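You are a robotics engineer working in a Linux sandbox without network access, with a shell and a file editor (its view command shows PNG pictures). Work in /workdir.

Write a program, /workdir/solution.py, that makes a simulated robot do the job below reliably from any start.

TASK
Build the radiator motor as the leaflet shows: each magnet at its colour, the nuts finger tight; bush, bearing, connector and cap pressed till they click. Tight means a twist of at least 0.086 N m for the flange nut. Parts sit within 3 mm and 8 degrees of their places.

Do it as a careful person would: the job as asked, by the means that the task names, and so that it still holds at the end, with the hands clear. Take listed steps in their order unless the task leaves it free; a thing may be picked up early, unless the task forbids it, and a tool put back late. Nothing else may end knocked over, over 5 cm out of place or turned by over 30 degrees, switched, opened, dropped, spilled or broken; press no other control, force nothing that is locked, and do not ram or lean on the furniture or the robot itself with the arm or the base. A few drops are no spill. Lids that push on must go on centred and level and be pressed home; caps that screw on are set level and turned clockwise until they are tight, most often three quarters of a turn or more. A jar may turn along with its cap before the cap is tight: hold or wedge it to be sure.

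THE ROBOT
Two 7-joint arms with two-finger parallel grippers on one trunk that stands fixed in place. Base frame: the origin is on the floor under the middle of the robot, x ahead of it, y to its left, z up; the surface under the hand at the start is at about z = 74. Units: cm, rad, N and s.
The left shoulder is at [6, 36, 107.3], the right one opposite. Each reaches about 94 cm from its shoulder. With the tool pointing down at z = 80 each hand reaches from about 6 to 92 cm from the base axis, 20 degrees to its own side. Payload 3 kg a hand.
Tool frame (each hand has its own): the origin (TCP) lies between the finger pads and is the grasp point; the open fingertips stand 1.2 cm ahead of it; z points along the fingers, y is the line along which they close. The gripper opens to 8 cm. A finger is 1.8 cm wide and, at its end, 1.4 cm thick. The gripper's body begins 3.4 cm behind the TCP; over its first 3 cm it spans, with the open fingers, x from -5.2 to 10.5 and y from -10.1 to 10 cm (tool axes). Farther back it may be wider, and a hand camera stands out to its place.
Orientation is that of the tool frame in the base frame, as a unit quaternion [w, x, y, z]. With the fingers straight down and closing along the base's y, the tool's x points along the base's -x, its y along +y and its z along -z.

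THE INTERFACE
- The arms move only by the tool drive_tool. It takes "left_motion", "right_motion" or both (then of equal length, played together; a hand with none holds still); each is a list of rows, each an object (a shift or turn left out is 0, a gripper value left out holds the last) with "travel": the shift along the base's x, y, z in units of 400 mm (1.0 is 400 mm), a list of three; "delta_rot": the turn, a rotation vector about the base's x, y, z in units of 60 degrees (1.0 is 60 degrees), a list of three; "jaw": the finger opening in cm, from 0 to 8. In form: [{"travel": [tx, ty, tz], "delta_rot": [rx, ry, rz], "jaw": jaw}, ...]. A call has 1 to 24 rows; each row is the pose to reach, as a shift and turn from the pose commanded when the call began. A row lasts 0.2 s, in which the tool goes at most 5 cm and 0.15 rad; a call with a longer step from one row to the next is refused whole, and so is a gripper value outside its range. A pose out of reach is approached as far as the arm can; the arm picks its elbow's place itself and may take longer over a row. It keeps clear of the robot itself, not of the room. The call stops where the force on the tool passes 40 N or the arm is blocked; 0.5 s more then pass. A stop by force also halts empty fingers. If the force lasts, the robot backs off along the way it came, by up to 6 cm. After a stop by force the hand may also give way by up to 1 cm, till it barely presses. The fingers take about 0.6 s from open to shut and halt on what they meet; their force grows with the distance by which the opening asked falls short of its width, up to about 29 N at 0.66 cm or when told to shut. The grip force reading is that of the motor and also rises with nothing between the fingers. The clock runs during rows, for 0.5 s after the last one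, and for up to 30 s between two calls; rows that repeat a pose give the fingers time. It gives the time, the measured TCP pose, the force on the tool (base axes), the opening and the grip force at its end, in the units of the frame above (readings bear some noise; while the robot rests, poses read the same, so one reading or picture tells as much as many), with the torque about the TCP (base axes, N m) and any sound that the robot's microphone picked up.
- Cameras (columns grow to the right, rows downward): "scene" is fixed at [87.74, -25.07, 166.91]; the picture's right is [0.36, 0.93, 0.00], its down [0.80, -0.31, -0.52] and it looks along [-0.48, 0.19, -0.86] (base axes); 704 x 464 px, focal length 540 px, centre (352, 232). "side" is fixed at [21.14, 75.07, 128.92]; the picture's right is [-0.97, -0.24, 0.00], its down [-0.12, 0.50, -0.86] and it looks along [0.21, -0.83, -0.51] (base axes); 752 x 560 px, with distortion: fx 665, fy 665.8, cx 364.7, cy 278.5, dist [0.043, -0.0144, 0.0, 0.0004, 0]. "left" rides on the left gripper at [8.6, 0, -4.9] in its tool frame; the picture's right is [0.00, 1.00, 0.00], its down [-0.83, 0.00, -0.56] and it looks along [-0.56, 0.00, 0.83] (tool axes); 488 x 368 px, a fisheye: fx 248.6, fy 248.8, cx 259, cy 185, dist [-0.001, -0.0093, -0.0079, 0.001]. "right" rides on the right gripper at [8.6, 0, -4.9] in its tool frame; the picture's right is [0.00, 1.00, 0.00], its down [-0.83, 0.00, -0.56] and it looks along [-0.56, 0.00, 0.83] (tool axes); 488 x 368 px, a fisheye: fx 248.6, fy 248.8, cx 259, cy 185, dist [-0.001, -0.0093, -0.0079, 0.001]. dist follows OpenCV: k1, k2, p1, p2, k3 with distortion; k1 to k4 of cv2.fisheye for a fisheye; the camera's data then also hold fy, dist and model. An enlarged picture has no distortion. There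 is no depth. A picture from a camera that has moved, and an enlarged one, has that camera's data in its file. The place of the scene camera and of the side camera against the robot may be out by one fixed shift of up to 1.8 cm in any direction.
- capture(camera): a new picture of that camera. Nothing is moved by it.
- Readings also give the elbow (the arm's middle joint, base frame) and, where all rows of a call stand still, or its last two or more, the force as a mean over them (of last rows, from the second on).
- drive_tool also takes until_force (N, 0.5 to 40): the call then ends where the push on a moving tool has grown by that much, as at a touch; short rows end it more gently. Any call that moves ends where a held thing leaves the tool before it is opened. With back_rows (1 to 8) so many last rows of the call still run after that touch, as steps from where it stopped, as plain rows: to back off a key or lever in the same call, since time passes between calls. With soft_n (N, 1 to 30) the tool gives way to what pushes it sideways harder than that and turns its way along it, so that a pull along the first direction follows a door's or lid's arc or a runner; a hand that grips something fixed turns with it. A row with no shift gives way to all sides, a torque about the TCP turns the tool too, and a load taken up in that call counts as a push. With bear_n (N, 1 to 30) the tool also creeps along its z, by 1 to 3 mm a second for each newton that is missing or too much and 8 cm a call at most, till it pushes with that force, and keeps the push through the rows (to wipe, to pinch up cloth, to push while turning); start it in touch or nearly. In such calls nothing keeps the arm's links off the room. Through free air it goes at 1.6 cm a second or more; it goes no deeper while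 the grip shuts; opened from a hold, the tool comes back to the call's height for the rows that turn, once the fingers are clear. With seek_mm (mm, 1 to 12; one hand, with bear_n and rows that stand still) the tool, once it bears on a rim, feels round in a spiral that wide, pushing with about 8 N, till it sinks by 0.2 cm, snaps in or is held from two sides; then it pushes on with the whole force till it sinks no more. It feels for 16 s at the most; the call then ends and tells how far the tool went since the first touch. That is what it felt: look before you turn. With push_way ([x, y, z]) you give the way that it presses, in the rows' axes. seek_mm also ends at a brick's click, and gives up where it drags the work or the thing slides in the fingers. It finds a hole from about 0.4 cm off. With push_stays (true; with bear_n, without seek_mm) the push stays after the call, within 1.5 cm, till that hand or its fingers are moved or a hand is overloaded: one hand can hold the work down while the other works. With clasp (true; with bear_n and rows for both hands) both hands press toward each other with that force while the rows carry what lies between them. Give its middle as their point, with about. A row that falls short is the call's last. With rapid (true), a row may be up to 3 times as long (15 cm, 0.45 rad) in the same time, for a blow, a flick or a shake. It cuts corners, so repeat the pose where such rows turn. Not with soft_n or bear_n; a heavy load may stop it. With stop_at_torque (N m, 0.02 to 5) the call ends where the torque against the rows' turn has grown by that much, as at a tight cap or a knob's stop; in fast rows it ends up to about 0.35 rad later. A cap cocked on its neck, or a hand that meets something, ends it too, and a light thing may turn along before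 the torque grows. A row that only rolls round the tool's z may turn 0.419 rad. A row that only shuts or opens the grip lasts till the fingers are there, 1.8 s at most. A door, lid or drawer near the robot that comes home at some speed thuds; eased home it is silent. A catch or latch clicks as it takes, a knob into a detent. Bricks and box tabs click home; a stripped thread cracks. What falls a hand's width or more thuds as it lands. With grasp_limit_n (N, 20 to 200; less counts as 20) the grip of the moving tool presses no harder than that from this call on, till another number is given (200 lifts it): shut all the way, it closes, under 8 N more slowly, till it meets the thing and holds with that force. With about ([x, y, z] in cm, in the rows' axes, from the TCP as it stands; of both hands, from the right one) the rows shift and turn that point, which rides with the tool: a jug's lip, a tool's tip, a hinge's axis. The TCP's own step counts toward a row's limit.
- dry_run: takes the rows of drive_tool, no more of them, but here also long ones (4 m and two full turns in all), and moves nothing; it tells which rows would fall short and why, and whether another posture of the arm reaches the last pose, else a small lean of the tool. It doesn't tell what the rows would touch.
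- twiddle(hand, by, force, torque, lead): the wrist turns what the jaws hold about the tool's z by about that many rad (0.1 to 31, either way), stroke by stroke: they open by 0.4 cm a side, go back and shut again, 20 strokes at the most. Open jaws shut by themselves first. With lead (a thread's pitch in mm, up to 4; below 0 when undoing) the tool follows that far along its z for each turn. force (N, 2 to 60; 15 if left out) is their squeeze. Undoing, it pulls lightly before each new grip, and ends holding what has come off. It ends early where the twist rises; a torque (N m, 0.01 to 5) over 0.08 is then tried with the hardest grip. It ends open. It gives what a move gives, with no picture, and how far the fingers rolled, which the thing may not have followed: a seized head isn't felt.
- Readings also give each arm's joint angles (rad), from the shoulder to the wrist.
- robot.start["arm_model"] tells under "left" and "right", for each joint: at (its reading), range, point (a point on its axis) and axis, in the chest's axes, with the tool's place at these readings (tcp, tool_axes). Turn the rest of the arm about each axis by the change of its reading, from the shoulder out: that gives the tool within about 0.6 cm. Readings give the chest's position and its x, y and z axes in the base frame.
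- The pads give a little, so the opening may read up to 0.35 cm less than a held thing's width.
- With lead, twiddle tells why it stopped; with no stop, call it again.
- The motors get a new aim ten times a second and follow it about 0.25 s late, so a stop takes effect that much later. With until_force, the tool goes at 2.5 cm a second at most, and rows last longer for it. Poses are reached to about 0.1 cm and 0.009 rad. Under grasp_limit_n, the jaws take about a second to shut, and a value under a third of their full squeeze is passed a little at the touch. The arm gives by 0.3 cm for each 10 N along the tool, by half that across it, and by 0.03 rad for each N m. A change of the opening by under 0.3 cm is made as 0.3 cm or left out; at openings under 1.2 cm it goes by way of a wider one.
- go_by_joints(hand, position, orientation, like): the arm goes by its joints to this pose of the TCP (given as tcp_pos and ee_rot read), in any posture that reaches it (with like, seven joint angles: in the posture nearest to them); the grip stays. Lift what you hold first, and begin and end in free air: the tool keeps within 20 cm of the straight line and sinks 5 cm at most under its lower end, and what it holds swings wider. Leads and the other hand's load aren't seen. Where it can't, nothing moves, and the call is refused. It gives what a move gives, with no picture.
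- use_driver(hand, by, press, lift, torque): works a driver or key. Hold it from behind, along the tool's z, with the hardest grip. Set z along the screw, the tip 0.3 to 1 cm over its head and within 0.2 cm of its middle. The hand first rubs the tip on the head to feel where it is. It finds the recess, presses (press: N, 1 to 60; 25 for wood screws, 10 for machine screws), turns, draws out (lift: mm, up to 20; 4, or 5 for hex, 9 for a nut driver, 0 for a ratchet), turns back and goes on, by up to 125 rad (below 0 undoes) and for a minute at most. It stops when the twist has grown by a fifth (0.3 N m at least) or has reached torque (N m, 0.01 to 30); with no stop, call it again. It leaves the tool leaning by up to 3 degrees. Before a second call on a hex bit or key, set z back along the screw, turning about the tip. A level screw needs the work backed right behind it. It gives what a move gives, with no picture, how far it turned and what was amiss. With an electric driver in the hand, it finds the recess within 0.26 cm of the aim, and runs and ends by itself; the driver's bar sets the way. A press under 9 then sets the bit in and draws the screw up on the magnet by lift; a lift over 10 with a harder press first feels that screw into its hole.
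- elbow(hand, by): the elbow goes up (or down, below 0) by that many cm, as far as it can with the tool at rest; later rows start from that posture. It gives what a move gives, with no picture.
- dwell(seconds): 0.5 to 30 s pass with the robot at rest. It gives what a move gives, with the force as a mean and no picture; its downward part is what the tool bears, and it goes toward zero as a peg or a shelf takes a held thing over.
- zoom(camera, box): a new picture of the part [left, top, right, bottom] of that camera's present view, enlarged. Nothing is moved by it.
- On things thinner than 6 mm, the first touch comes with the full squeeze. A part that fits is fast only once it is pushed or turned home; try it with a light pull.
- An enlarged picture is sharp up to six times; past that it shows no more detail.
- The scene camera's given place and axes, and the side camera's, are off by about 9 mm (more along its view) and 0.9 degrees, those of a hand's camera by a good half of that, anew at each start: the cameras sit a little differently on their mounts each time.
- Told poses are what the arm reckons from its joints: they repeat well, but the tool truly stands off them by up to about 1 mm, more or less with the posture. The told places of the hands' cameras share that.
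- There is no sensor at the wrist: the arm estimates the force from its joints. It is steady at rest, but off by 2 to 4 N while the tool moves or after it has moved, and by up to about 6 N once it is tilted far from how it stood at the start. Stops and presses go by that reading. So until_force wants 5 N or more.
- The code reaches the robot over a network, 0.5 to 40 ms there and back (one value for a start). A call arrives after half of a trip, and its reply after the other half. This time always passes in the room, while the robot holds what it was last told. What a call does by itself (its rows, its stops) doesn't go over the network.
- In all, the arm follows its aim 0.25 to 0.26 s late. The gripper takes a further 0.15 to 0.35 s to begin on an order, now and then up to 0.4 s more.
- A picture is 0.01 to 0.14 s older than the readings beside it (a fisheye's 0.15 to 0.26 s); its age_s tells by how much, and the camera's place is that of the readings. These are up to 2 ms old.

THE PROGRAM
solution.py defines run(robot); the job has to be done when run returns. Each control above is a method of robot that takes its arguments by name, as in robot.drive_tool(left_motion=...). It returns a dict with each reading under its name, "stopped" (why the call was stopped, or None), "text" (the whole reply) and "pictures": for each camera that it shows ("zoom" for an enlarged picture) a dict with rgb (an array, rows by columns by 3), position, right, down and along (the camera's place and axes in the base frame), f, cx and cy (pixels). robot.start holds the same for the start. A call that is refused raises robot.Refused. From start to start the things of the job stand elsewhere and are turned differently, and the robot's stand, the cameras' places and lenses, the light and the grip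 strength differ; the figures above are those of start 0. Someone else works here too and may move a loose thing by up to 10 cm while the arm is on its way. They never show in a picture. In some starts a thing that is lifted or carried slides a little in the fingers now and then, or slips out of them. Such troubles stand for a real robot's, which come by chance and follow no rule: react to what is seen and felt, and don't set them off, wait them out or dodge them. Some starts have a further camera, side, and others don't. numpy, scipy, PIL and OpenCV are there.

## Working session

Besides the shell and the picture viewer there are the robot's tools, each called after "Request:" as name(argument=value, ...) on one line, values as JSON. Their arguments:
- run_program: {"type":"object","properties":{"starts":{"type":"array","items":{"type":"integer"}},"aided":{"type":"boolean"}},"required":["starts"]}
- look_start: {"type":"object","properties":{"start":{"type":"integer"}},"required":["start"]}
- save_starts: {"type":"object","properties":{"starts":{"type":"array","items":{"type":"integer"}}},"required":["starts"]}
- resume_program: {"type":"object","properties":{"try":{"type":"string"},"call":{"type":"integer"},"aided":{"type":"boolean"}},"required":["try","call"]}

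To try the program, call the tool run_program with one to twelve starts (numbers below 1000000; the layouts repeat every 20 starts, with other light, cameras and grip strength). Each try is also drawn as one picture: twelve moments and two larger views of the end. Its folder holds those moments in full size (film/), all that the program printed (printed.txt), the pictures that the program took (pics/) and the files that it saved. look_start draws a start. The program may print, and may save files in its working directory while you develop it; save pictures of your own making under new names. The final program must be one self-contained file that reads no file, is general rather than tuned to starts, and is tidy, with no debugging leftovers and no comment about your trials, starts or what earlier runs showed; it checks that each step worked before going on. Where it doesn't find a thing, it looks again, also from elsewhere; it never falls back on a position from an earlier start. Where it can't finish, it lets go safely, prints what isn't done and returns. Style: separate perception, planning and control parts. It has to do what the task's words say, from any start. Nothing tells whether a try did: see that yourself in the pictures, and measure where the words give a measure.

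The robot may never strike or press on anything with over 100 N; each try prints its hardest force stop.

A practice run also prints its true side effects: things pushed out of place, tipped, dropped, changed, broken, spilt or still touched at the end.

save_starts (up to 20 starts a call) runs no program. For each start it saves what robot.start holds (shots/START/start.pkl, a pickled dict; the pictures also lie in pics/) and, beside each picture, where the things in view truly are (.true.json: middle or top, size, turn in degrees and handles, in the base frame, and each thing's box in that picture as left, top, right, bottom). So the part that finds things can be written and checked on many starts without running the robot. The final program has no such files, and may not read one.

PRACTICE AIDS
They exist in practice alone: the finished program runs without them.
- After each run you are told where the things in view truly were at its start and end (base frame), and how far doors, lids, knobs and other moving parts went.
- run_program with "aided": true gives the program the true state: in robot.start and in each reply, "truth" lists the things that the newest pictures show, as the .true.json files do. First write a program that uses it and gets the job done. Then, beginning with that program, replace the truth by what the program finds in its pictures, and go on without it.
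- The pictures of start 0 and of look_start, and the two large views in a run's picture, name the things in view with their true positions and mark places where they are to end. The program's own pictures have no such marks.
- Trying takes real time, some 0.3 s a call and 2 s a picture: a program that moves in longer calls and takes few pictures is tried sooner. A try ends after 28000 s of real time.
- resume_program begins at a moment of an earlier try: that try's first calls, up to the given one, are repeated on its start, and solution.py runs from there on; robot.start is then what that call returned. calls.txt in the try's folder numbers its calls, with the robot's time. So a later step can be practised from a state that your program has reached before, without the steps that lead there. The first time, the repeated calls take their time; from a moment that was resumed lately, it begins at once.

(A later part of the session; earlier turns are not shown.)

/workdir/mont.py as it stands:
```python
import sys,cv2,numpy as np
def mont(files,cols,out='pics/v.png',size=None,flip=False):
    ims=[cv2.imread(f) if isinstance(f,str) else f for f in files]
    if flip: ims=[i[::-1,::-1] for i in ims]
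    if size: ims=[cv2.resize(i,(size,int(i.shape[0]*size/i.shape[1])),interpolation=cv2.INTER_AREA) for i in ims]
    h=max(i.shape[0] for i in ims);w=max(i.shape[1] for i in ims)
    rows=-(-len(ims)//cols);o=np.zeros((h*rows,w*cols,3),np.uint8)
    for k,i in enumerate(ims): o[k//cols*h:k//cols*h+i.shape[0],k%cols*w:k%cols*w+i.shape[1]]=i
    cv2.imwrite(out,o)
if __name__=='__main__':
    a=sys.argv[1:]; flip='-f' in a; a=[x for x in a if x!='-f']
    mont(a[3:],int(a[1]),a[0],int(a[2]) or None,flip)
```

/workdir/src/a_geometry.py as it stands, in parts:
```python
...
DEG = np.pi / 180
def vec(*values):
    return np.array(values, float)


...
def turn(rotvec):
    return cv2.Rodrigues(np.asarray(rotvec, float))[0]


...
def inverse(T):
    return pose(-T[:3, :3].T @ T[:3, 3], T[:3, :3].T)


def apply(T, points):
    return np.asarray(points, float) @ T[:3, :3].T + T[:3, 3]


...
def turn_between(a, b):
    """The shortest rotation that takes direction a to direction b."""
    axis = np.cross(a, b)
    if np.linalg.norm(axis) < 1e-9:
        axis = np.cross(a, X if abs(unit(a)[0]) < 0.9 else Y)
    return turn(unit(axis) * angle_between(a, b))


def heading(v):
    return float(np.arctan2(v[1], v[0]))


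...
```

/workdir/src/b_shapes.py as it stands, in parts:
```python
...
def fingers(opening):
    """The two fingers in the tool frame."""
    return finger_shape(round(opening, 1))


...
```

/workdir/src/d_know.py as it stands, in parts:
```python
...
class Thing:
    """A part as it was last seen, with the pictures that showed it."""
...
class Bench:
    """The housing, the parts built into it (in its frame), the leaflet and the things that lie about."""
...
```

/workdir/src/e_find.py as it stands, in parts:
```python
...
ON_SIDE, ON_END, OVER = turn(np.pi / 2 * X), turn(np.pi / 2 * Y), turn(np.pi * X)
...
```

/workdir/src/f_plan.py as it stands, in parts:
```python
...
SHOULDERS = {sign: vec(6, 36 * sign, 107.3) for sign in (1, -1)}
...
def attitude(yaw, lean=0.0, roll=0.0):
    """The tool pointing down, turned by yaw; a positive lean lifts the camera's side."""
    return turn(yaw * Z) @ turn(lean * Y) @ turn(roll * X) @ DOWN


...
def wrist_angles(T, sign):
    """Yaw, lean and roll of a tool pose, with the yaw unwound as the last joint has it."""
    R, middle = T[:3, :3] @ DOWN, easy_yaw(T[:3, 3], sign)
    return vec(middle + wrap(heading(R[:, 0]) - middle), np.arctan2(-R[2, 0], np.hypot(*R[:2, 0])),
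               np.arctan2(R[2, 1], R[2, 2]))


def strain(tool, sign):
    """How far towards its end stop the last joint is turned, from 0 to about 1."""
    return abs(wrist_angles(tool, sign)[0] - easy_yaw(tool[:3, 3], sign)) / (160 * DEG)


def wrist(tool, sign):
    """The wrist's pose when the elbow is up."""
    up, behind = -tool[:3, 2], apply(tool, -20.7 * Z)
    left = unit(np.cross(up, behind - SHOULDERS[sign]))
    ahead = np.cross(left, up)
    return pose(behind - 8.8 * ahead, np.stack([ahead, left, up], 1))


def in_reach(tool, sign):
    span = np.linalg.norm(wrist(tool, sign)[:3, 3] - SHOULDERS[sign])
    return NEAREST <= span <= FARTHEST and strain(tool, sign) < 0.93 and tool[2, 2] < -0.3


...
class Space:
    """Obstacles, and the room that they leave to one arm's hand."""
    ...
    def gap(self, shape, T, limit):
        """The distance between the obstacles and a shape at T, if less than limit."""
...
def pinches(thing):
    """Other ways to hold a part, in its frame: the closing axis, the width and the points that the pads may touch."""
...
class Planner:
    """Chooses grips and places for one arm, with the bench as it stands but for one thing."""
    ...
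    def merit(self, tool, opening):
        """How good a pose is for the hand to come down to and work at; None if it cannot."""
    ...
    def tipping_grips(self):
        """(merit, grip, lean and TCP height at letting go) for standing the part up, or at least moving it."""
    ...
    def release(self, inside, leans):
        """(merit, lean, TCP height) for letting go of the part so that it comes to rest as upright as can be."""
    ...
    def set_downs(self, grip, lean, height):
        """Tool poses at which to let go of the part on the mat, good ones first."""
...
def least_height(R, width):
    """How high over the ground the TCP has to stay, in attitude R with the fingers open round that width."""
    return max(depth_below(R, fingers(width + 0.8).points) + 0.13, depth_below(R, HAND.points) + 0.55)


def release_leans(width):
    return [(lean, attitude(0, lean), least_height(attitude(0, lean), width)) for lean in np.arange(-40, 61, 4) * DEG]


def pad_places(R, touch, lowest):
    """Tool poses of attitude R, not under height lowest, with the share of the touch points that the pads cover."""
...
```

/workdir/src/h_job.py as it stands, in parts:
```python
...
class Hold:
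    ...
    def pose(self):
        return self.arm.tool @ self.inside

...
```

```bash
cd /workdir && cat src/c_fit.py dev.py vv.py
```

```text
# =============================================================================
# Perception: pictures and the fitting of shapes to their edges
# =============================================================================

CAMERA_LEAN = np.arctan2(0.5626, 0.8267)
MOUNT = pose((8.6, 0, -4.9), turn(-CAMERA_LEAN * Y) @ turn(np.pi / 2 * Z))


def told_camera(picture):
    axes = np.stack([picture["right"], picture["down"], picture["along"]], 1)
    return pose(picture["position"], Rotation.from_matrix(axes).as_matrix())


class View:
    """An enlarged picture of a hand camera, with the pose of the tool that carried it."""

    def __init__(self, picture, mount, opening, bias=(0, 0, 0)):
        self.rgb = np.asarray(picture["rgb"], np.float32)
        self.f, self.centre = picture["f"], vec(picture["cx"], picture["cy"]) - 0.5
        self.size = vec(*self.rgb.shape[1::-1])
        self.tool = shifted(told_camera(picture) @ inverse(MOUNT), bias)
        self.opening = opening
        self.set_mount(mount)
        self._slopes, self._maps = None, {}

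    def set_mount(self, mount):
        self.camera = self.tool @ mount
        self.eye = self.camera[:3, 3]

    def pixels(self, local):
        return local[..., :2] / np.maximum(local[..., 2:], 1e-3) * self.f + self.centre

    def project(self, points):
        return self.pixels(apply(inverse(self.camera), points))

    def ray(self, pixels):
        xy = (np.asarray(pixels, float) - self.centre) / self.f
        return unit(np.concatenate([xy, np.ones_like(xy[..., :1])], -1) @ self.camera[:3, :3].T)

    def on_level(self, pixels, z):
        rays = self.ray(pixels)
        return self.eye + rays * (z - self.eye[2]) / rays[..., 2:]

    def scale(self, point):
        """Pixels per cm at a point."""
        return self.f / max(apply(inverse(self.camera), point)[2], 1.0)

    def within(self, pixels, border=2):
        return ((pixels >= border) & (pixels <= self.size - 1 - border)).all(-1)

    def colours(self, points):
        return sample(self.rgb, self.project(points)[None])[0]

    @property
    def slopes(self):
        """Colour gradients along columns and rows, relative to the local brightness."""
        if self._slopes is None:
            smooth = cv2.GaussianBlur(self.rgb, (0, 0), 1.0)
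            level = cv2.GaussianBlur(smooth.mean(2), (0, 0), 5)[..., None] + 30
            self._slopes = [cv2.Sobel(smooth, -1, dx, 1 - dx) / (8 * level) for dx in (1, 0)]
        return self._slopes

    def edge_maps(self, shrink):
        """How much of an edge there is in each of eight directions, in a picture so many times smaller."""
        if shrink not in self._maps:
            size, maps = tuple(int(round(s / shrink)) for s in self.size), []
            for a in np.arange(8, dtype=np.float32) * np.float32(np.pi / 8):
                strength = saturated(edge_strength(*self.slopes, np.cos(a), np.sin(a))[1])
                strength = cv2.dilate(strength, np.ones((2 * int(shrink / 2) + 1,) * 2, np.uint8))
                small = cv2.GaussianBlur(cv2.resize(strength, size, interpolation=cv2.INTER_AREA), (0, 0), 0.7)
                maps.append(small - 0.7 * cv2.blur(small, (13, 13)))
            self._maps[shrink] = np.stack(maps)
        return self._maps[shrink]


def sample(image, pixels):
    pixels = pixels.astype(np.float32)
    return cv2.remap(image, pixels[..., 0], pixels[..., 1], cv2.INTER_LINEAR)


def edge_strength(gx, gy, nx, ny):
    across = np.linalg.norm(gx * nx + gy * ny, axis=-1)
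    along = np.linalg.norm(gy * nx - gx * ny, axis=-1)
    return across, np.maximum(across - 1.5 * along, 0)


def saturated(strength):
    return strength ** 2 / (strength ** 2 + 0.022 ** 2)


def visible_edges(shape, T, view, others=()):
    """Edge points of the shape that the view shows: in shape axes, as pixels, and their pixel normals."""
    points, tangents = shape.edges(apply(inverse(T), view.eye))
    relative = inverse(view.camera) @ T
    local = apply(relative, points)
    pixels = view.pixels(local)
    step = view.pixels(local + 0.01 * tangents @ relative[:3, :3].T) - pixels
    length = np.linalg.norm(step, axis=1) * local[:, 2] / (0.01 * view.f)
    keep = np.flatnonzero(view.within(pixels, 3) & (local[:, 2] > 1) & (length > 0.3))
    for other, place in [(shape, T), (fingers(view.opening), view.tool), (PALM, view.tool), *others]:
        if len(keep):
            back = inverse(place)
            keep = keep[~other.hides(apply(back @ T, points[keep]), apply(back, view.eye))]
    return points[keep], pixels[keep], unit(step[keep][:, ::-1] * (1, -1))


def edge_candidates(view, pixels, normals, reach):
    """Offsets and strengths of the picture's edges on the normal through each pixel."""
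    steps = np.arange(-reach - 1, reach + 2)
    where = pixels[:, None] + steps[None, :, None] * normals[:, None]
    gx, gy = (sample(g, where) for g in view.slopes)
    across, clean = edge_strength(gx, gy, normals[:, None, :1], normals[:, None, 1:])
    before, at, after = across[:, :-2], across[:, 1:-1], across[:, 2:]
    strength = np.where((at > before) & (at >= after), saturated(clean[:, 1:-1]), 0)
    offsets = steps[1:-1] + np.clip(0.5 * (after - before) / (2 * at - before - after + 1e-9), -0.5, 0.5)
    best = np.argsort(-strength * np.exp(-0.5 * (offsets / reach) ** 2), axis=1)[:, :5]
    return np.take_along_axis(offsets, best, 1), np.take_along_axis(strength, best, 1)


def align(views, shape, place, x, spread, slack, others=(), mounted=None):
    """Moves parameters x until the shape at place(x, k) lies on the edges of view k, for all views.

    spread says how far each parameter is expected to be from zero and slack how far (cm) the
    edges may be off to begin with; mounted(x), if given, is the camera mount to fit as well.
    """
    x = np.array(x, float)
    prior = np.diag(1 / np.square(spread))

    def relative(k, x):
        return inverse(views[k].tool @ mounted(x) if mounted else views[k].camera) @ place(x, k)

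    for stage in (slack, max(slack / 3, 0.03), 0.02):
        rates, offsets, strengths, scales = [], [], [], []
        for k, view in enumerate(views):
            if mounted:
                view.set_mount(mounted(x))
            T = place(x, k)
            points, pixels, normals = visible_edges(shape, T, view, others)
            if not len(points):
                continue
            scale = view.scale(apply(T, shape.middle))
            found = edge_candidates(view, pixels, normals, int(max(4, 2 * stage * scale)))
            moved = [view.pixels(apply(relative(k, x + 1e-4 * e), points)) for e in np.eye(len(x))]
            rates.append(np.stack([((m - pixels) * normals).sum(1) for m in moved], 1) / 1e-4)
            offsets.append(found[0])
            strengths.append(found[1])
            scales.append(np.full(len(points), scale))
        if not rates:
            break
        rates, offsets, strengths, scales = map(np.concatenate, (rates, offsets, strengths, scales))
        step = np.zeros(len(x))
        for width in np.geomspace(stage, stage / 3, 8):
            sigma = np.maximum(width * scales, 0.9)
            gap = offsets - (rates @ step)[:, None]
            weight = strengths * np.exp(-0.5 * (gap / sigma[:, None]) ** 2)
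            total = weight.sum(1)
            aim = (weight * offsets).sum(1) / (total + 1e-9)
            weighted = rates * (total / (total + 0.2) / (2 * sigma) ** 2)[:, None]
            step = np.linalg.solve(weighted.T @ rates + prior, weighted.T @ aim - prior @ x)
        x += step
    return x


def edge_hits(view, shape, T, others=()):
    """How well the view confirms each of the shape's visible edge points, from 0 to 1."""
    points, pixels, normals = visible_edges(shape, T, view, others)
    if not len(points):
        return np.zeros(0)
    sigma = max(1.0, 0.022 * view.scale(apply(T, shape.middle)))
    offsets, strengths = edge_candidates(view, pixels, normals, int(3 * sigma) + 1)
    return (strengths * np.exp(-0.5 * (offsets / sigma) ** 2)).max(1)


def edge_match(hits):
    return float(hits.sum() / (len(hits) + 5))


Fit = collections.namedtuple("Fit", "pose match evidence")


def fit(views, shape, T, shift=(1, 1, 1), twist=(0.3, 0.3, 0.3), slack=0.15, others=(), axes=None, play=0.04):
    """Refines pose T; returns it with the least share of edges that match in a view, and their weight of evidence.

    shift and twist give the expected error along and about the axes. Each view may be off by play
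    across its line of sight, as the arm's reckoning is, and by more along it.
    """
    axes = np.eye(3) if axes is None else axes
    centre = pose(shape.middle)
    sights = [apply(T, shape.middle) - view.eye for view in views]
    frames = [turn_between(Z, sight) for sight in sights]
    spread = np.r_[shift, twist, np.ravel([(play, play, 0.015 * np.linalg.norm(s) / shape.radius) for s in sights])]
    free = np.flatnonzero(spread)

    def place(x, k=None):
        full = np.zeros(len(spread))
        full[free] = x
        error = 0 if k is None else frames[k] @ full[6 + 3 * k:9 + 3 * k]
        return nudged(T @ centre, np.r_[axes @ full[:3] + error, axes @ full[3:6]]) @ inverse(centre)

    x = align(views, shape, place, np.zeros(len(free)), spread[free], slack, others)
    hits = [edge_hits(view, shape, place(x, k), others) for k, view in enumerate(views)]
    return Fit(place(x), min(edge_match(h) for h in hits), sum((h - 0.3).sum() for h in hits))


def search(view, shape, guesses, reach, others=(), grain=0.05):
    """Slides each guessed pose level by up to reach; returns (score, pose) pairs, best first."""
    scale = view.scale(apply(guesses[0], shape.middle))
    shrink = max(1.0, round(2 * grain * scale) / 2)
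    maps = view.edge_maps(shrink)
    factor = view.size / maps.shape[:0:-1]
    radius = int(reach * scale / shrink) + 1
    maps = np.pad(maps, [(0, 0)] + [(radius + 1, radius + 1)] * 2)
    windows = np.lib.stride_tricks.sliding_window_view(maps, (2 * radius + 1,) * 2, (1, 2))
    found = []
    for T in guesses:
        _, pixels, normals = visible_edges(shape, T, view, others)
        if len(pixels) < 8:
            continue
        pick = slice(None, None, len(pixels) // 260 + 1)
        cells = np.round((pixels[pick] + 0.5) / factor - 0.5).astype(int) + 1
        bins = np.round(np.arctan2(normals[pick, 1], normals[pick, 0]) / (np.pi / 8)).astype(int) % 8
        scores = windows[bins, cells[:, 1], cells[:, 0]].mean(0)
        row, column = np.unravel_index(scores.argmax(), scores.shape)
        middle = apply(T, shape.middle)
        target = view.on_level(view.project(middle) + (vec(column, row) - radius) * factor, middle[2])
        found.append((float(scores.max()), shifted(T, target - middle)))
    return ranked(found)


def best_fit(views, shape, guesses, reach, others=(), grain=0.05, tries=3, **options):
    """The best of the fits that start from the most promising guesses."""
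    starts = [T for _, T in search(views[0], shape, guesses, reach, others, grain)[:tries]] or guesses[:1]
    return max((fit(views, shape, T, others=others, **options) for T in starts), key=lambda found: found.match)
import glob,pickle,time,sys,os
_src=''.join(open(f).read() for f in sorted(glob.glob('/workdir/src/*.py')))
exec(compile(_src,'ALL','exec'))
from mont import mont
np.set_printoptions(suppress=True,linewidth=200,precision=3)
def load(run,tag=None,hand=None,mount=None):
    out=[]
    for p in pickle.load(open(glob.glob(f'/workdir/runs/{run}*/views.pkl')[0],'rb')):
        if (tag is None or p['tag']==tag) and (hand is None or p['hand']==hand):
            m=MOUNT if mount is None else mount[p['hand']]
            v=View(p,m,p['opening']); v.hand=p['hand']; v.tag=p['tag']; out.append(v)
    return out
def draw(view,items,others=(),k=1,gain=None,flip=True):
    g=gain or min(2.5,230/np.percentile(view.rgb,97))
    im=np.clip(view.rgb[...,::-1]*g,0,255).astype(np.uint8)
    im=cv2.resize(im,None,fx=k,fy=k,interpolation=cv2.INTER_CUBIC)
    for (shape,T),c in zip(items,[(0,255,0),(255,0,255),(255,255,0),(0,0,255)]*9):
        _,px,_=visible_edges(shape,T,view,others)
        for p in px: cv2.circle(im,tuple(np.round(((p+.5)*k-.5)*16).astype(int)),14,c,-1,cv2.LINE_AA,4)
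    return np.ascontiguousarray(im[::-1,::-1]) if flip else im
def profile_map(views,T,rs,zs,angles=None):
    a=np.arange(90)*4*DEG if angles is None else angles
    M=np.zeros((len(zs),len(rs)))
    for v in views:
        for i,z in enumerate(zs):
            P=np.stack([rs[:,None]*np.cos(a),rs[:,None]*np.sin(a),z+0*rs[:,None]*a],-1)
            Q=P+0.01*np.stack([-np.sin(a),np.cos(a),0*a],-1)
            p=v.project(apply(T,P)); n=unit((v.project(apply(T,Q))-p)[...,::-1]*(1,-1))
            gx,gy=(sample(g,p) for g in v.slopes)
            e=edge_strength(gx,gy,n[...,:1],n[...,1:])[1]
            M[i]+=(e/(e+.06)).mean(1)
    return M/len(views)
def profile_peaks(M,rs,zs,n=12):
    pk=np.argwhere((M==ndimage.maximum_filter(M,(9,3))))
    pk=sorted(pk,key=lambda p:-M[p[0],p[1]])[:n]
    return [(round(float(rs[j]),2),round(float(zs[i]),2),round(float(M[i,j]),2)) for i,j in pk]
def topview(v,T,z,half,res):
    g=np.arange(half,-half,-res)-res/2
    Xg,Yg=np.meshgrid(g,g,indexing='ij')
    im=sample(v.rgb,v.project(apply(T,np.stack([Xg,Yg,0*Xg+z],-1))))
    return np.clip(im[...,::-1]*min(2.5,230/np.percentile(v.rgb,97)),0,255).astype(np.uint8)
def tune(views,build,params,Ts,free=None,mounts=None,slack=0.1,iters=4,pose_spread=(1,1,1,.02,.02,.3),others=()):
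    """Fit shape params (dict), poses Ts (dict keyed by view.key) and optionally mounts (dict by hand)."""
    names=list(free if free is not None else params); params=dict(params); keys=list(Ts); hs=list(mounts or [])
    n=len(names)+6*len(keys)+6*len(hs)
    for it in range(iters):
        stage=max(0.02,slack/2**it)
        S=build(**params); D=[build(**{**params,k:params[k]+1e-4}) for k in names]
        R,O,W,SC=[],[],[],[]
        for v in views:
            if mounts: v.set_mount(mounts[v.hand])
            T=Ts[v.key]; eye=apply(inverse(T),v.eye)
            pts,px,nr=visible_edges(S,T,v,others)
            if not len(pts): continue
            allp,_=S.edges(eye); idx=[int(np.argmin(((allp-p)**2).sum(1))) for p in pts]
            J=np.zeros((len(pts),n))
            for j,d in enumerate(D):
                q=d.edges(eye)[0]
                if len(q)!=len(allp):
                    from scipy.spatial import cKDTree
                    dd,ii=cKDTree(q).query(pts); q=np.where(dd[:,None]<1e-3,q[ii],pts)
                else: q=q[idx]
                J[:,j]=((v.project(apply(T,q))-px)*nr).sum(1)/1e-4
            for j in range(6):
                e=np.eye(6)[j]*1e-4
                J[:,len(names)+6*keys.index(v.key)+j]=((v.project(apply(nudged(T,e),pts))-px)*nr).sum(1)/1e-4
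                if mounts: J[:,len(names)+6*len(keys)+6*hs.index(v.hand)+j]=((v.pixels(apply(inverse(v.tool@nudged(mounts[v.hand],e))@T,pts))-px)*nr).sum(1)/1e-4
            sc=v.scale(T[:3,3]); o,s=edge_candidates(v,px,nr,int(max(4,2*stage*sc)))
            R.append(J);O.append(o);W.append(s);SC.append(np.full(len(pts),sc))
        R,O,W,SC=map(np.concatenate,(R,O,W,SC))
        prior=np.diag(1/np.square(np.r_[[0.1]*len(names),list(pose_spread)*len(keys),[.5,.5,.5,.01,.01,.01]*len(hs)]))
        step=np.zeros(n)
        for width in np.geomspace(stage,stage/3,10):
            sg=np.maximum(width*SC,.9); gap=O-(R@step)[:,None]; w=W*np.exp(-.5*(gap/sg[:,None])**2); t=w.sum(1)
            aim=(w*O).sum(1)/(t+1e-9); A=R*(t/(t+.2)/(2*sg)**2)[:,None]
            step=np.linalg.solve(A.T@R+prior,A.T@aim)
        for j,k in enumerate(names): params[k]+=step[j]
        for j,k in enumerate(keys): Ts[k]=nudged(Ts[k],step[len(names)+6*j:][:6])
        for j,h in enumerate(hs): mounts[h]=nudged(mounts[h],step[len(names)+6*len(keys)+6*j:][:6])
    for v in views:
        if mounts: v.set_mount(mounts[v.hand])
    return {k:round(float(x),3) for k,x in params.items()}
def show(T): return np.r_[T[:3,3],turn_of(T[:3,:3])/DEG].round(2)
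def loadv(run):
    out=[]
    with open(glob.glob(f'/workdir/runs/{run}*/views.pks')[0],'rb') as f:
        while True:
            try: p=pickle.load(f)
            except EOFError: break
            if p['rgb'].ndim<3: p['rgb']=cv2.imdecode(p['rgb'],1)
            v=View(p,p['mount'],p['opening'],p['bias']); v.bias=p["bias"]; v.hand=p["hand"]; v.tag=p["tag"]; v.point=p['point']; v.call=p['call']; v.truth=p.get('truth'); out.append(v)
    return out
def loadc(s,run='016'):
    """views with the calibrated mounts, and the bench"""
    V=loadv(f'{run}_start{s}'); f=f'/workdir/cache/cal{run}_{s}.pkl'
    if not os.path.exists(f):
        H=pickle.load(open(glob.glob(f'/workdir/runs/{run}_start{s}/cal.pkl')[0],'rb'))[3]
        for v in V[:10]: v.set_mount(MOUNT)
        ml,TL,_=calibrate(V[1:5],H); mr,TR,_=calibrate(V[6:10],H)
        pickle.dump((ml,mr,(TR-TL)[:3,3],pose(TR[:3,3],turn(heading(TL[:3,0]+TR[:3,0])*Z))),open(f,'wb'))
    ml,mr,bias,H=pickle.load(open(f,'rb'))
    for v in V:
        if v.hand=='left': v.tool=shifted(v.tool,bias-v.bias)
        v.set_mount(ml if v.hand=='left' else mr)
    return V,H
RIV=[]
def note_rivals(r): RIV.append(r)
def note(*a): print(*a)
import sys
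from dev import *
run=sys.argv[1]; V=loadv(run); idx=[i for a in sys.argv[4:] for i in (range(int(a.split('-')[0]),int(a.split('-')[1])+1) if '-' in a else [int(a)])] or range(len(V))
ims=[]
for i in idx:
    if i>=len(V): continue
    im=draw(V[i],[]); cv2.putText(im,f'{i} {V[i].tag}',(5,28),0,1,(0,255,255),2); ims.append(im)
mont(ims,int(sys.argv[2]),size=int(sys.argv[3]))
```

```bash
cd /workdir && tail -n 22 runs/017_start40/printed.txt | cut -c1-220; echo ------; tail -n 14 runs/017_start43/printed.txt | cut -c1-220; grep -n "dry_run" -A6 runs/017_start43/replies.txt | tail -n 40 | cut -c1-400
```

```text
[516 v114] stand up -8.24 2.88 [-90.29  -0.    -0.12] [40.19 13.97 76.53] [-90.  -0.   0.]
[518 v115] two red magnet [38.69 13.95 75.34 -6.59 90.   -7.14] [-0.09 -0.02  0.    0.07  0.06 -1.43] 0.8
[522 v115] at grasp [ 0.03  0.01 -0.  ] [ 0.  -0.7 -0.6] [-90.36  -1.43  -0.17]
[523 v115] shut 2.81 40.5 [ 0.2 -0.3 -0.1]
[526 v115] put down [ 0.03  0.01 -0.02] [-1.7 -0.4 -0.1]
[532 v116] found red magnet [40.2 14.1 75.6] t90 0.73;
[533 v117] top red magnet [38.78 14.   75.32 -6.51 90.39 -6.45] 91
[535 v117] stand up -8.07 2.88 [-90.    -0.    -0.56] [40.19 13.96 76.51] [-90.  -0.   0.]
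[536 v117] elbow left 10.0 [21.81, 29.18, 135.1] [0.192, 0.312, 0.454, 2.213, -0.255, 1.152, -0.042]
[538 v118] two red magnet [38.78 14.   75.33 -6.94 90.02 -6.88] [-0.01  0.    0.    0.03 -0.35 -0.56] 0.8
[540 v118] at grasp [0.01 0.02 0.07] [-0.5 -2.4  0.7] [-89.98  -0.56  -0.21]
[541 v118] shut 2.81 40.9 [-0.4 -2.4  0.5]
[544 v118] put down [-0.01 -0.03 -0.01] [-0.4 -1.2 -0.2]
[550 v119] found red magnet [40.2 14.  75.6] t90 0.72;
[551 v120] top red magnet [38.75 13.95 75.32 -6.34 90.32 -6.34] 90
[553 v120] stand up -8.05 2.88 [-90.03   0.    -0.48] [40.19 13.96 76.5 ] [-90.  -0.   0.]
[555 v121] two red magnet [38.75 13.95 75.35 -6.91 90.06 -6.89] [-0.03 -0.01 -0.    0.01 -0.23 -0.71] 0.8
[557 v121] at grasp [ 0.01 -0.01  0.01] [-0.7 -2.8 -0.3] [-90.01  -0.71  -0.25]
[558 v121] shut 2.81 43.0 [-0.8 -2.7 -0.4]
[561 v121] put down [0.05 0.02 0.04] [-1.7 -3.1 -0.1]
Stopped, as the red magnet could not be taken. Not fitted: 1 x red magnet, 2 x blue magnet, 1 x armature, 1 x plate, 4 x brush, 1 x spacer, 1 x bearing, 1 x shield, 4 x nut, 1 x cap, 1 x connector.
[565 v121] cpu 95 t 706.5
------
[74 v37] top bush [ 66.89 -28.7   74.21   0.     0.    -0.03] 0
[77 v38] two bush [ 66.89 -28.69  74.21   0.     0.    -0.04] [-0.    0.02 -0.01  0.    0.   -0.01] 0.77
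[83 v38] at grasp [0.01 0.04 0.03] [ 0.4 -1.5  0.5] [44.96 -0.    0.  ]
[84 v38] shut 1.88 31.8 [ 0.6 -1.6  0.5]
[87 v39] held [-0.01  0.03  0.03] [ 0.01 -0.09  0.  ] 0.72
[88 v40] motor [-0.03  0.05 -0.03 -0.22 -0.08  0.31] 0.65
[93 v40] down 0 [-0.01  0.    0.2 ] [-0.1 -1.1  1.8] 1.88
[94 v40] press 12 [-0.01  0.01  0.17] [-0.6 -2.6 11.8] 0
[95 v40] press 21 [-0.01  0.02 -0.22] [-3.5 -5.8 22.1] 1
[100 v41] motor [-0.03  0.09 -0.03 -0.18 -0.04  0.35] 0.66
[100 v41] CHECK bush [-0.03 -0.05  0.16 -0.57 -0.46 -0.04] 0.61
Fitted: bush.
Stopped, as the left camera cannot get a view. Not fitted: 2 x red magnet, 2 x blue magnet, 1 x armature, 1 x plate, 4 x brush, 1 x spacer, 1 x bearing, 1 x shield, 4 x nut, 1 x cap, 1 x connector.
[108 v41] cpu 49 t 151.5
590-every row is in reach
591-#68 drive_tool {'left_motion': (10, [-26.02, 0.16, -0.05], 8.0)}
592-t: 111.4
593-left_tcp_pos: [38.36, 38.33, 99.39]
594-left_ee_rot: [-0.237, 0.094, 0.967, 0.022]
595-left_force: [1.2, 0.1, 0.6]
--
614:#70 dry_run {'right_motion': (1, [26.27, 8.63, -16.98], None)}
615-every row is in reach
616-#71 drive_tool {'left_motion': (7, [1.64, -0.36, 4.3], 8.0)}
617-t: 113.6
618-left_tcp_pos: [40.04, 38.02, 103.72]
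619-left_ee_rot: [-0.004, 0.0, 1.0, 0.0]
620-left_force: [0.8, -0.7, -0.2]
--
662:#75 dry_run {'right_motion': (1, [0.56, 0.63, -11.0], None)}
663-every row is in reach
664-#76 drive_tool {'right_motion': (7, [0.56, 0.63, -7.5], 2.8)}
665-t: 119.8
666-left_tcp_pos: [40.02, 38.02, 103.71]
667-left_ee_rot: [-0.004, 0.0, 1.0, 0.0]
668-left_force: [0.8, -1.3, -0.6]
--
1123:#101 dry_run {'left_motion': (1, [-4.53, -30.33, -15.79], None)}
1124-left hand would fall short: row 1 (row 1: the arm would meet the other arm; short by 10.3 cm and 0.297 rad; no clear posture reaches the last pose from here)
1125:#102 dry_run {'left_motion': (1, [-6.44, -31.31, -15.79], None)}
1126-left hand would fall short: row 1 (row 1: the arm would meet the other arm; short by 9.1 cm and 0.349 rad; no clear posture reaches the last pose from here)
1127:#103 dry_run {'left_motion': (1, [-3.36, -28.52, -15.79], None)}
1128-left hand would fall short: row 1 (row 1: the arm would meet the other arm; short by 7.0 cm and 0.122 rad; no clear posture reaches the last pose from here)
1129:#104 dry_run {'left_motion': (1, [-6.22, -28.46, -15.18], None)}
1130-left hand would fall short: row 1 (row 1: the arm would meet the other arm; short by 3.7 cm and 0.105 rad; no clear posture reaches the last pose from here; it does with the tool turned by [-0.262, 0.0, 0.052] rad about the base axes)
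1131:#105 dry_run {'left_motion': (1, [-2.71, -32.33, -17.14], None)}
1132-left hand would fall short: row 1 (row 1: the arm would meet the other arm; short by 13.6 cm and 0.419 rad; no clear posture reaches the last pose from here)
1133:#106 dry_run {'left_motion': (1, [-4.68, -30.16, -11.79], None)}
1134-left hand would fall short: row 1 (row 1: the arm would meet the other arm; short by 9.2 cm and 0.279 rad; no clear posture reaches the last pose from here)
1135-#107 drive_tool {'right_motion': (5, [0.0, 0.0, 5.6], None)}
1136-t: 147.8
1137-left_tcp_pos: [40.02, 37.98, 103.74]
1138-left_ee_rot: [-0.004, 0.0, 1.0, 0.0]
1139-left_force: [1.1, -1.8, -0.2]
```

```bash
cd /workdir && cat mont.py; python3 vv.py 017_start40 4 380 108-115
```

```text
import sys,cv2,numpy as np
def mont(files,cols,out='pics/v.png',size=None,flip=False):
    ims=[cv2.imread(f) if isinstance(f,str) else f for f in files]
    if flip: ims=[i[::-1,::-1] for i in ims]
    if size: ims=[cv2.resize(i,(size,int(i.shape[0]*size/i.shape[1])),interpolation=cv2.INTER_AREA) for i in ims]
    h=max(i.shape[0] for i in ims);w=max(i.shape[1] for i in ims)
    rows=-(-len(ims)//cols);o=np.zeros((h*rows,w*cols,3),np.uint8)
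    for k,i in enumerate(ims): o[k//cols*h:k//cols*h+i.shape[0],k%cols*w:k%cols*w+i.shape[1]]=i
    cv2.imwrite(out,o)
if __name__=='__main__':
    a=sys.argv[1:]; flip='-f' in a; a=[x for x in a if x!='-f']
    mont(a[3:],int(a[1]),a[0],int(a[2]) or None,flip)
```

View /workdir/pics/v.png

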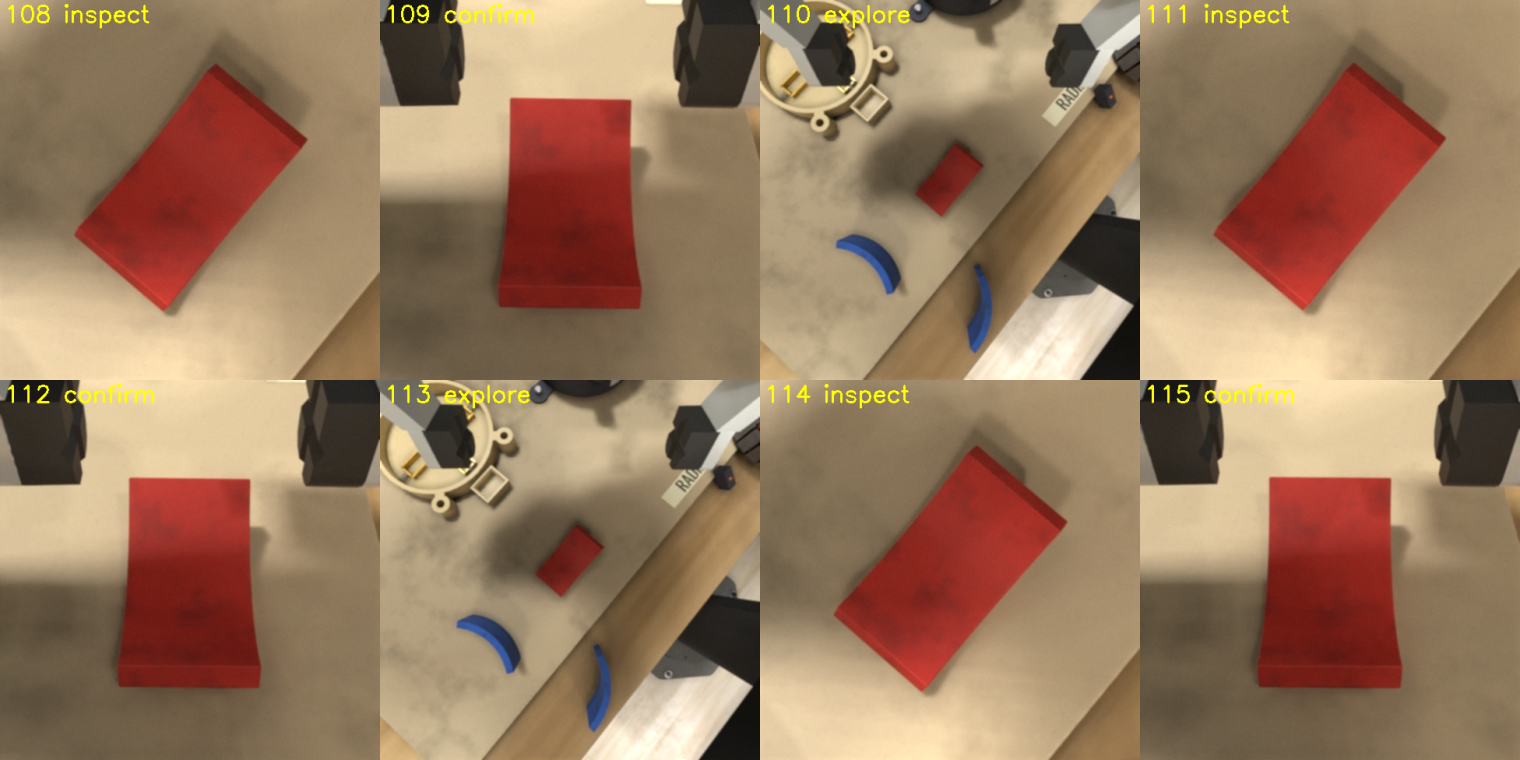

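```bash
cd /workdir && cp -r src src_017 && cat t7.py && head -n 3 runs/017_start40/printed.txt | cut -c1-200 && grep -n "bench" runs/017_start40/printed.txt | cut -c1-200 && cat > t8.py <<'E'
from dev import *
H=pose((52,-2,74.9)); b=Bench(H,pose((69,-2,74.45)))
t=Thing('red magnet',pose((38.75,13.95,75.17),turn(-8*DEG*Z)@ON_END)); b.loose=[t]
print(apply(t.pose,t.shape.points)[:,2].min())
P=Planner(b,t,1)
axis,width,touch=[p for p in pinches(t) if p[1]>5][0]
leans=release_leans(width)
print([(round(l/DEG),round(h,2)) for l,_,h in leans])
for side in (1,-1):
    closing,tt=side*t.pose[:3,:3]@axis,apply(t.pose,touch)
    level=attitude(heading(closing)-np.pi/2)
    for lean in np.arange(-32,49,8)*DEG:
        R=turn(lean*closing)@turn_between(level[:,1],closing)@level
        for tool,cover in pad_places(R,tt,74.9+least_height(R,width)):
            m=P.release(inverse(tool)@t.pose,leans)
            if m[0] is not None and m[0]>-9: print(side,round(lean/DEG),round(cover,2),np.round(m,2),in_reach(tool,1),P.merit(tool,width+.8),(inverse(t.pose)@tool)[:3,3])
E
python3 t8.py
```

```text
from dev import *
for s in map(int,sys.argv[1:]):
    V,H=loadc(s); b=Bench(H,find_leaflet([V[0],V[5]],H).pose); f=f'cache/loose{s}.pkl'
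    print('==',s,show(H)[:2],np.round(np.array(red_marks(V[1:5]+V[6:10],H))/DEG), show(find_housing(V[0],74.9))[:2])
    t0=time.time(); out=[]
    for v in V:
        if v.tag=='tile':
            sc=Scan(v,b); g=sc.missing(b.loose); th=sc.recognise(sc.zone(v.point,22),LOOKS[:2]); b.loose+=th
            out.append(f"{[t.name for t in g] or ''} {[(t.name,round(float(t.score),2)) for t in th]} blobs {len(sc.blobs())}")
    print(' | '.join(out),round(time.time()-t0))
    if not os.path.exists(f):
        for v in V:
            if v.tag=='run' and v.tool[2,3]>86.2:
                sc=Scan(v,b); sc.missing(b.loose); b.loose+=sc.recognise(sc.zone(v.point,9))
        pickle.dump([(t.name,t.pose) for t in b.loose],open(f,'wb'))
    b.loose=[Thing(*a) for a in pickle.load(open(f,'rb'))]
    print(collections.Counter(t.name for t in b.loose))
    for name,seats in leaflet_steps(QUARTERS[1::2]):
        for t in [t for t in b.loose if t.name==name]:
            if not seats: break
            sign=1 if t.middle[1]>0 else -1; t0=time.time()
            P=Planner(b,t,sign); d=P.direct_grips(seats); msg=''
            lo=next(lookouts(t.middle,20,heading(t.middle-SHOULDERS[sign]),P.space,H[2,3]+10.5),None)
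            if lo is None: msg+=' NO LOOK'
            if not d:
                tg=P.tipping_grips()
                if tg:
                    sd=next(P.set_downs(*tg[0][1:]),None)
                    msg+=f' tip {tg[0][0]:.1f} w{tg[0][1].width:.2f} {np.round(wrist_angles(t.pose@tg[0][1].tool,sign)/DEG)} rel {tg[0][2]/DEG:.0f} {None if sd is None else sd[:2,3].round()}'; d=tg
                else: msg+=' NO GRIP'
            elif d[0][0]<0.3: msg+=f' low {d[0][0]:.2f}'
            if d and lo is not None:
                pre=t.pose@d[0][1].tool@pose(-3.5*Z); sp=Space(b.bodies(),sign)
                for a,c in ((pose((40,38*sign,104),attitude(0)),lo),(lo,pre),(pre,pose(apply(H,10*Z),attitude(0)))):
                    r=route(a,c,4,sp,H[2,3]+12)
                    if r is None or len(r)>3: msg+=f' route {r and len(r)}'
            if msg: print('  ',name,t.middle.round(1),round(t.tilt/DEG),msg,round(time.time()-t0,1))
            b.loose.remove(t); b.built.append(Thing(name,seats.pop(0)))
[14 v4] calibrated left [52.04 -1.94 74.8  -0.    0.11 -0.04] 0.63
[25 v9] calibrated right [52.18 -1.99 75.03 -0.07  0.11  0.  ] 0.67
[25 v9] bench [52.18 -1.99 75.03  0.    0.   -0.02] [67.94 -1.61 74.58  0.    0.   -1.85] [ 0.14 -0.04  0.24] [1.5707963267948966, 4.71238898038469]
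3:[25 v9] bench [52.18 -1.99 75.03  0.    0.   -0.02] [67.94 -1.61 74.58  0.    0.   -1.85] [ 0.14 -0.04  0.24] [1.5707963267948966, 4.71238898038469]
74.91026910029126
[(-40, np.float64(3.3)), (-36, np.float64(2.54)), (-32, np.float64(1.78)), (-28, np.float64(1.64)), (-24, np.float64(1.62)), (-20, np.float64(1.59)), (-16, np.float64(1.56)), (-12, np.float64(1.52)), (-8, np.float64(1.47)), (-4, np.float64(1.42)), (0, np.float64(1.36)), (4, np.float64(1.42)), (8, np.float64(1.47)), (12, np.float64(1.52)), (16, np.float64(1.56)), (20, np.float64(1.59)), (24, np.float64(1.62)), (28, np.float64(1.64)), (32, np.float64(1.65)), (36, np.float64(1.65)), (40, np.float64(1.65)), (44, np.float64(1.64)), (48, np.float64(1.69)), (52, np.float64(2.16)), (56, np.float64(2.62)), (60, np.float64(3.08))]
1 -32 0.51 [-0.82  0.84  1.69] True 0.5426177703448624 [-1.509 -0.     1.592]
1 -32 0.52 [-0.8   0.91  2.16] True 0.5422715251364149 [-1.509 -0.     1.239]
1 -32 0.16 [-0.48  0.91  2.16] True 0.5420853900488088 [-1.809 -0.     1.051]
1 -32 0.5 [-0.46  0.91  2.22] True 0.5419187098117815 [-1.509 -0.     0.885]
1 -32 0.34 [-0.42  0.98  2.62] True 0.5415591507722339 [-1.509  0.     0.531]
1 -32 0.14 [-0.31  0.98  2.81] True 0.5411926687613522 [-1.509  0.     0.177]
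1 -24 0.59 [-6.65  0.98  2.62] True 0.5427910968915609 [-1.35  -0.     1.772]
1 -24 0.39 [-5.02  0.98  2.62] True 0.5426623491731344 [-1.65  -0.     1.638]
1 -24 0.75 [-3.96  0.98  2.62] True 0.5424729265203674 [-1.35  -0.     1.443]
1 -24 0.39 [-2.81  0.98  2.62] True 0.5423419265114366 [-1.65 -0.    1.31]
1 -24 0.82 [-2.11  0.98  2.62] True 0.5421491789345418 [-1.35  -0.     1.115]
1 -24 0.38 [-1.43  0.98  2.62] True 0.5420158717375088 [-1.65  -0.     0.982]
1 -24 0.7 [-1.09  0.98  2.62] True 0.5418197179679718 [-1.35   0.     0.787]
1 -24 0.26 [-0.89  0.98  2.62] True 0.541684047033087 [-1.65   0.     0.653]
1 -24 0.52 [-0.88  0.98  2.71] True 0.5414844033515556 [-1.35   0.     0.458]
1 40 0.14 [-0.83 -0.7   3.3 ] True None [-1.381 -0.     2.862]
1 40 0.36 [-1.88 -0.7   3.3 ] True None [-1.381 -0.     2.47 ]
1 40 0.56 [-4.12 -0.7   3.3 ] True None [-1.381 -0.     2.078]
1 40 0.23 [-2.27 -0.7   3.3 ] True None [-1.681 -0.     2.33 ]
1 40 0.62 [-7.55 -0.7   3.3 ] True None [-1.381  0.     1.687]
1 40 0.28 [-4.78 -0.7   3.3 ] True None [-1.681  0.     1.938]
1 40 0.28 [-8.47 -0.7   3.3 ] True 0.0033410125166173574 [-1.681  0.     1.547]
1 48 0.17 [-0.33 -0.63  2.98] True None [-1.416 -0.     2.772]
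1 48 0.42 [-0.33 -0.63  2.54] True None [-1.416 -0.     2.324]
1 48 0.54 [-0.69 -0.56  2.19] True None [-1.416  0.     1.875]
1 48 0.2 [-0.37 -0.63  2.54] True None [-1.716  0.     2.209]
1 48 0.54 [-0.69 -0.56  1.78] True None [-1.416  0.     1.427]
1 48 0.21 [-0.69 -0.56  2.13] True None [-1.716  0.     1.76 ]
-1 -32 0.51 [-0.82  0.84  1.69] True 0.4586085761005056 [-1.509 -0.     1.288]
-1 -32 0.52 [-0.8   0.91  2.16] True 0.4580665474069742 [-1.509 -0.     1.641]
-1 -32 0.16 [-0.48  0.91  2.16] True 0.457782329099918 [-1.809 -0.     1.829]
-1 -32 0.5 [-0.46  0.91  2.22] True 0.45753192805122933 [-1.509 -0.     1.995]
-1 -32 0.34 [-0.42  0.98  2.62] True 0.2986704191354187 [-1.509  0.     2.349]
-1 -32 0.14 [-0.31  0.98  2.81] True 0.1379534284056483 [-1.509  0.     2.703]
-1 -24 0.59 [-6.65  0.98  2.62] True 0.4588866397943022 [-1.35  -0.     1.108]
-1 -24 0.39 [-5.02  0.98  2.62] True 0.45867965612431416 [-1.65  -0.     1.242]
-1 -24 0.75 [-3.96  0.98  2.62] True 0.4583796807197174 [-1.35  -0.     1.437]
-1 -24 0.39 [-2.81  0.98  2.62] True 0.4581753350469938 [-1.65 -0.    1.57]
-1 -24 0.82 [-2.11  0.98  2.62] True 0.4578791748012849 [-1.35  -0.     1.765]
-1 -24 0.38 [-1.43  0.98  2.62] True 0.4576774225993122 [-1.65  -0.     1.898]
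-1 -24 0.7 [-1.09  0.98  2.62] True 0.45738501316578034 [-1.35   0.     2.093]
-1 -24 0.26 [-0.89  0.98  2.62] True 0.45718581072726994 [-1.65   0.     2.227]
-1 -24 0.52 [-0.88  0.98  2.71] True 0.45689708894599546 [-1.35   0.     2.422]
-1 40 0.14 [-0.83 -0.7   3.3 ] True 0.46061660106139024 [-1.381 -0.     0.018]
-1 40 0.36 [-1.88 -0.7   3.3 ] True 0.45998631780447397 [-1.381 -0.     0.41 ]
-1 40 0.56 [-4.12 -0.7   3.3 ] True 0.4593657149443205 [-1.381 -0.     0.802]
-1 40 0.23 [-2.27 -0.7   3.3 ] True 0.45976352835983914 [-1.681 -0.     0.55 ]
-1 40 0.62 [-7.55 -0.7   3.3 ] True 0.4587545972484547 [-1.381  0.     1.193]
-1 40 0.28 [-4.78 -0.7   3.3 ] True 0.4591463359175605 [-1.681  0.     0.942]
-1 40 0.28 [-8.47 -0.7   3.3 ] True 0.45853855992428266 [-1.681  0.     1.333]
-1 48 0.17 [-0.33 -0.63  2.98] True 0.4604717384893742 [-1.416 -0.     0.108]
-1 48 0.42 [-0.33 -0.63  2.54] True 0.4597535246614779 [-1.416 -0.     0.556]
-1 48 0.54 [-0.69 -0.56  2.19] True 0.4590479023731088 [-1.416  0.     1.005]
-1 48 0.2 [-0.37 -0.63  2.54] True 0.45957109043633515 [-1.716  0.     0.671]
-1 48 0.54 [-0.69 -0.56  1.78] True 0.45835458150769826 [-1.416  0.     1.453]
-1 48 0.21 [-0.69 -0.56  2.13] True 0.4588686552394612 [-1.716  0.     1.12 ]
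```

```bash
cd /workdir && grep -n -E "found|stand up|top red" runs/017_start40/printed.txt | head -n 22 | cut -c1-330; grep -c "fall short" runs/017_start40/replies.txt; grep "fall short" runs/017_start40/replies.txt | cut -c1-200 | head -n 20
```

```text
4:[35 v17] found armature [33.8 -7.1 77.7] t0 0.47; connector [ 33.  -13.3  74.8] t100 0.66; stand [ 56.1 -18.   75.6] t0 0.52; nut [ 39.2 -18.   75.5] t0 0.73; nut [ 30.9 -19.7  74.6] t0 0.69; nut [ 33.2 -27.9  74.6] t0 0.62; brush [ 53.6 -22.2  75.6] t0 0.64; spacer [ 31.3 -32.4  74.4] t0 0.58; brush [34.5 -0.5 75.2] t36 0.49;
6:[42 v22] found brush [ 63.6 -17.   75.7] t11 0.78; bearing [ 63.9 -29.   75.4] t0 0.65; brush [ 57.3 -32.5  75.6] t0 0.72;
8:[46 v24] found
9:[50 v26] found cap [ 43.1 -47.6  74.6] t0 0.61; nut [ 33.9 -44.2  74.6] t0 0.65;
15:[59 v32] found blue magnet [40.6 22.5 76.5] t0 0.78; red magnet [32.7 13.8 74.8] t87 0.68; blue magnet [31.9 20.  75.6] t0 0.50;
16:[62 v33] found plate [54.7 13.5 75.9] t0 0.53;
19:[67 v36] found shield [59.6 30.1 75.9] t0 0.68;
20:[70 v37] found red magnet [43.3 31.2 76.5] t0 0.77;
21:[75 v39] found bush [ 37.7 -40.8  74.6] t0 0.82;
36:[113 v44] found red magnet [43.3 31.2 76.5] t0 0.77;
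37:[114 v45] top red magnet [43.48 31.6  75.05  0.    0.   76.84] 0
47:[138 v50] found red magnet [32.9 13.8 75. ] t89 0.73;
48:[139 v51] top red magnet [ 33.16  12.39  74.54 -79.2   56.69  70.51] 89
49:[141 v51] stand up -7.75 5.48 [-80.13   0.     8.82] [40.19 14.31 77.  ] [-90.  -0.   0.]
54:[158 v53] found red magnet [40.1 14.  75.6] t90 0.64;
55:[159 v54] top red magnet [ 40.17  12.53  75.26 -72.55  62.29  63.67] 89
56:[161 v54] stand up -8.35 2.88 [0.31 0.   0.9 ] [40.19 13.96 76.55] [-90.  -0.   0.]
61:[175 v56] found red magnet [40.1 14.1 75.6] t89 0.73;
62:[176 v57] top red magnet [38.74 13.99 75.32 -6.26 90.4  -6.82] 91
63:[178 v57] stand up -8.07 2.88 [-90.39   0.    -0.55] [40.19 13.96 76.51] [-90.  -0.   0.]
68:[194 v59] found red magnet [40.2 14.  75.6] t90 0.73;
69:[195 v60] top red magnet [38.72 13.96 75.34 -6.64 90.38 -6.35] 91
0
```

```bash
cd /workdir && cat > t8.py <<'E'
from dev import *
H=pose((52.18,-1.99,75.03)); b=Bench(H,pose((67.94,-1.6,74.58)))
t=Thing('red magnet',pose((38.75,13.95,75.32),turn(vec(-6.34,90.32,-6.34)*DEG))); b.loose=[t]
print(apply(t.pose,t.shape.points)[:,2].min())
P=Planner(b,t,1)
for m,g,l,h in P.tipping_grips()[:14]:
    sd=next(P.set_downs(g,l,h),None)
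    print(round(m,2),g.width,wrist_angles(t.pose@g.tool,1)/DEG,l/DEG,h,None if sd is None else (sd[:3,3],wrist_angles(sd,1)/DEG))
E
python3 t8.py
```

```text
74.99185235637536
-8.03 2.88 [-90.034  -0.     -0.481] 0.0 1.4633375691958017 (array([40.18 , 13.956, 76.493]), array([-90.,  -0.,   0.]))
-8.06 2.88 [-90.034  -0.     -0.481] 0.0 1.4633375691958017 (array([40.18 , 14.256, 76.493]), array([-90.,  -0.,   0.]))
-8.07 2.88 [-90.034  -0.     -0.481] 0.0 1.4633375691958017 (array([40.18 , 13.656, 76.493]), array([-90.,  -0.,   0.]))
-8.42 2.88 [-90.034  -0.     -0.481] 0.0 1.4633375691958017 (array([40.18 , 13.356, 76.493]), array([-90.,  -0.,   0.]))
-8.47 2.88 [-90.034  -0.     -0.481] 0.0 1.4633375691958017 (array([40.18 , 14.556, 76.493]), array([-90.,  -0.,   0.]))
-8.49 2.88 [-90.101   8.     -0.485] 0.0 1.6748990989512795 (array([40.18 , 14.203, 76.705]), array([-90.,  -0.,   0.]))
-8.5 2.88 [-89.966  -8.     -0.485] 0.0 1.501078632045427 (array([40.18 , 13.71 , 76.531]), array([-90.,  -0.,   0.]))
-8.57 2.88 [-89.966  -8.     -0.485] 0.0 1.4589163816346298 (array([40.18 , 13.41 , 76.489]), array([-90.,  -0.,   0.]))
-8.68 2.88 [-90.101   8.     -0.485] 0.0 1.7170613493620768 (array([40.18 , 13.903, 76.747]), array([-90.,  -0.,   0.]))
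-8.7 2.88 [-90.101   8.     -0.485] 0.0 1.6327368485404823 (array([40.18 , 14.503, 76.663]), array([-90.,  -0.,   0.]))
-8.82 2.88 [-89.896 -15.999  -0.5  ] 0.0 1.5418905600630846 (array([40.18 , 13.463, 76.572]), array([-90.,  -0.,   0.]))
-8.86 2.88 [-90.172  15.999  -0.5  ] 0.0 1.9720398870542588 (array([40.18 , 14.153, 77.002]), array([-90.,  -0.,   0.]))
-8.87 2.88 [-90.172  15.999  -0.5  ] 0.0 1.8860162713264337 (array([40.18 , 14.453, 76.916]), array([-90.,  -0.,   0.]))
-8.87 2.88 [-90.101   8.     -0.485] 0.0 1.7592235997728882 (array([40.18 , 13.603, 76.789]), array([-90.,  -0.,   0.]))
```

```bash
cd /workdir && cat >> t8.py <<'E'
axis,width,touch=[p for p in pinches(t) if p[1]>5][0]
leans=release_leans(width)
itself=Space([(t.shape,pose())],1)
for side in (1,-1):
    closing,tt=side*t.pose[:3,:3]@axis,apply(t.pose,touch)
    level=attitude(heading(closing)-np.pi/2)
    for lean in np.arange(-32,49,8)*DEG:
        R=turn(lean*closing)@turn_between(level[:,1],closing)@level
        for tool,cover in pad_places(R,tt,75.03+least_height(R,width)):
            m=P.release(inverse(tool)@t.pose,leans)
            if m[0] is not None and m[0]>-2: print(side,round(lean/DEG),round(cover,2),np.round(m,2),in_reach(tool,1),round(strain(tool,1),2),np.linalg.norm(wrist(tool,1)[:3,3]-SHOULDERS[1]).round(1),P.merit(tool,width+.8),itself.gap(fingers(width+.8),inverse(t.pose)@tool,0.1))
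E
python3 t8.py | tail -n +16
```

```text
(no output)
```

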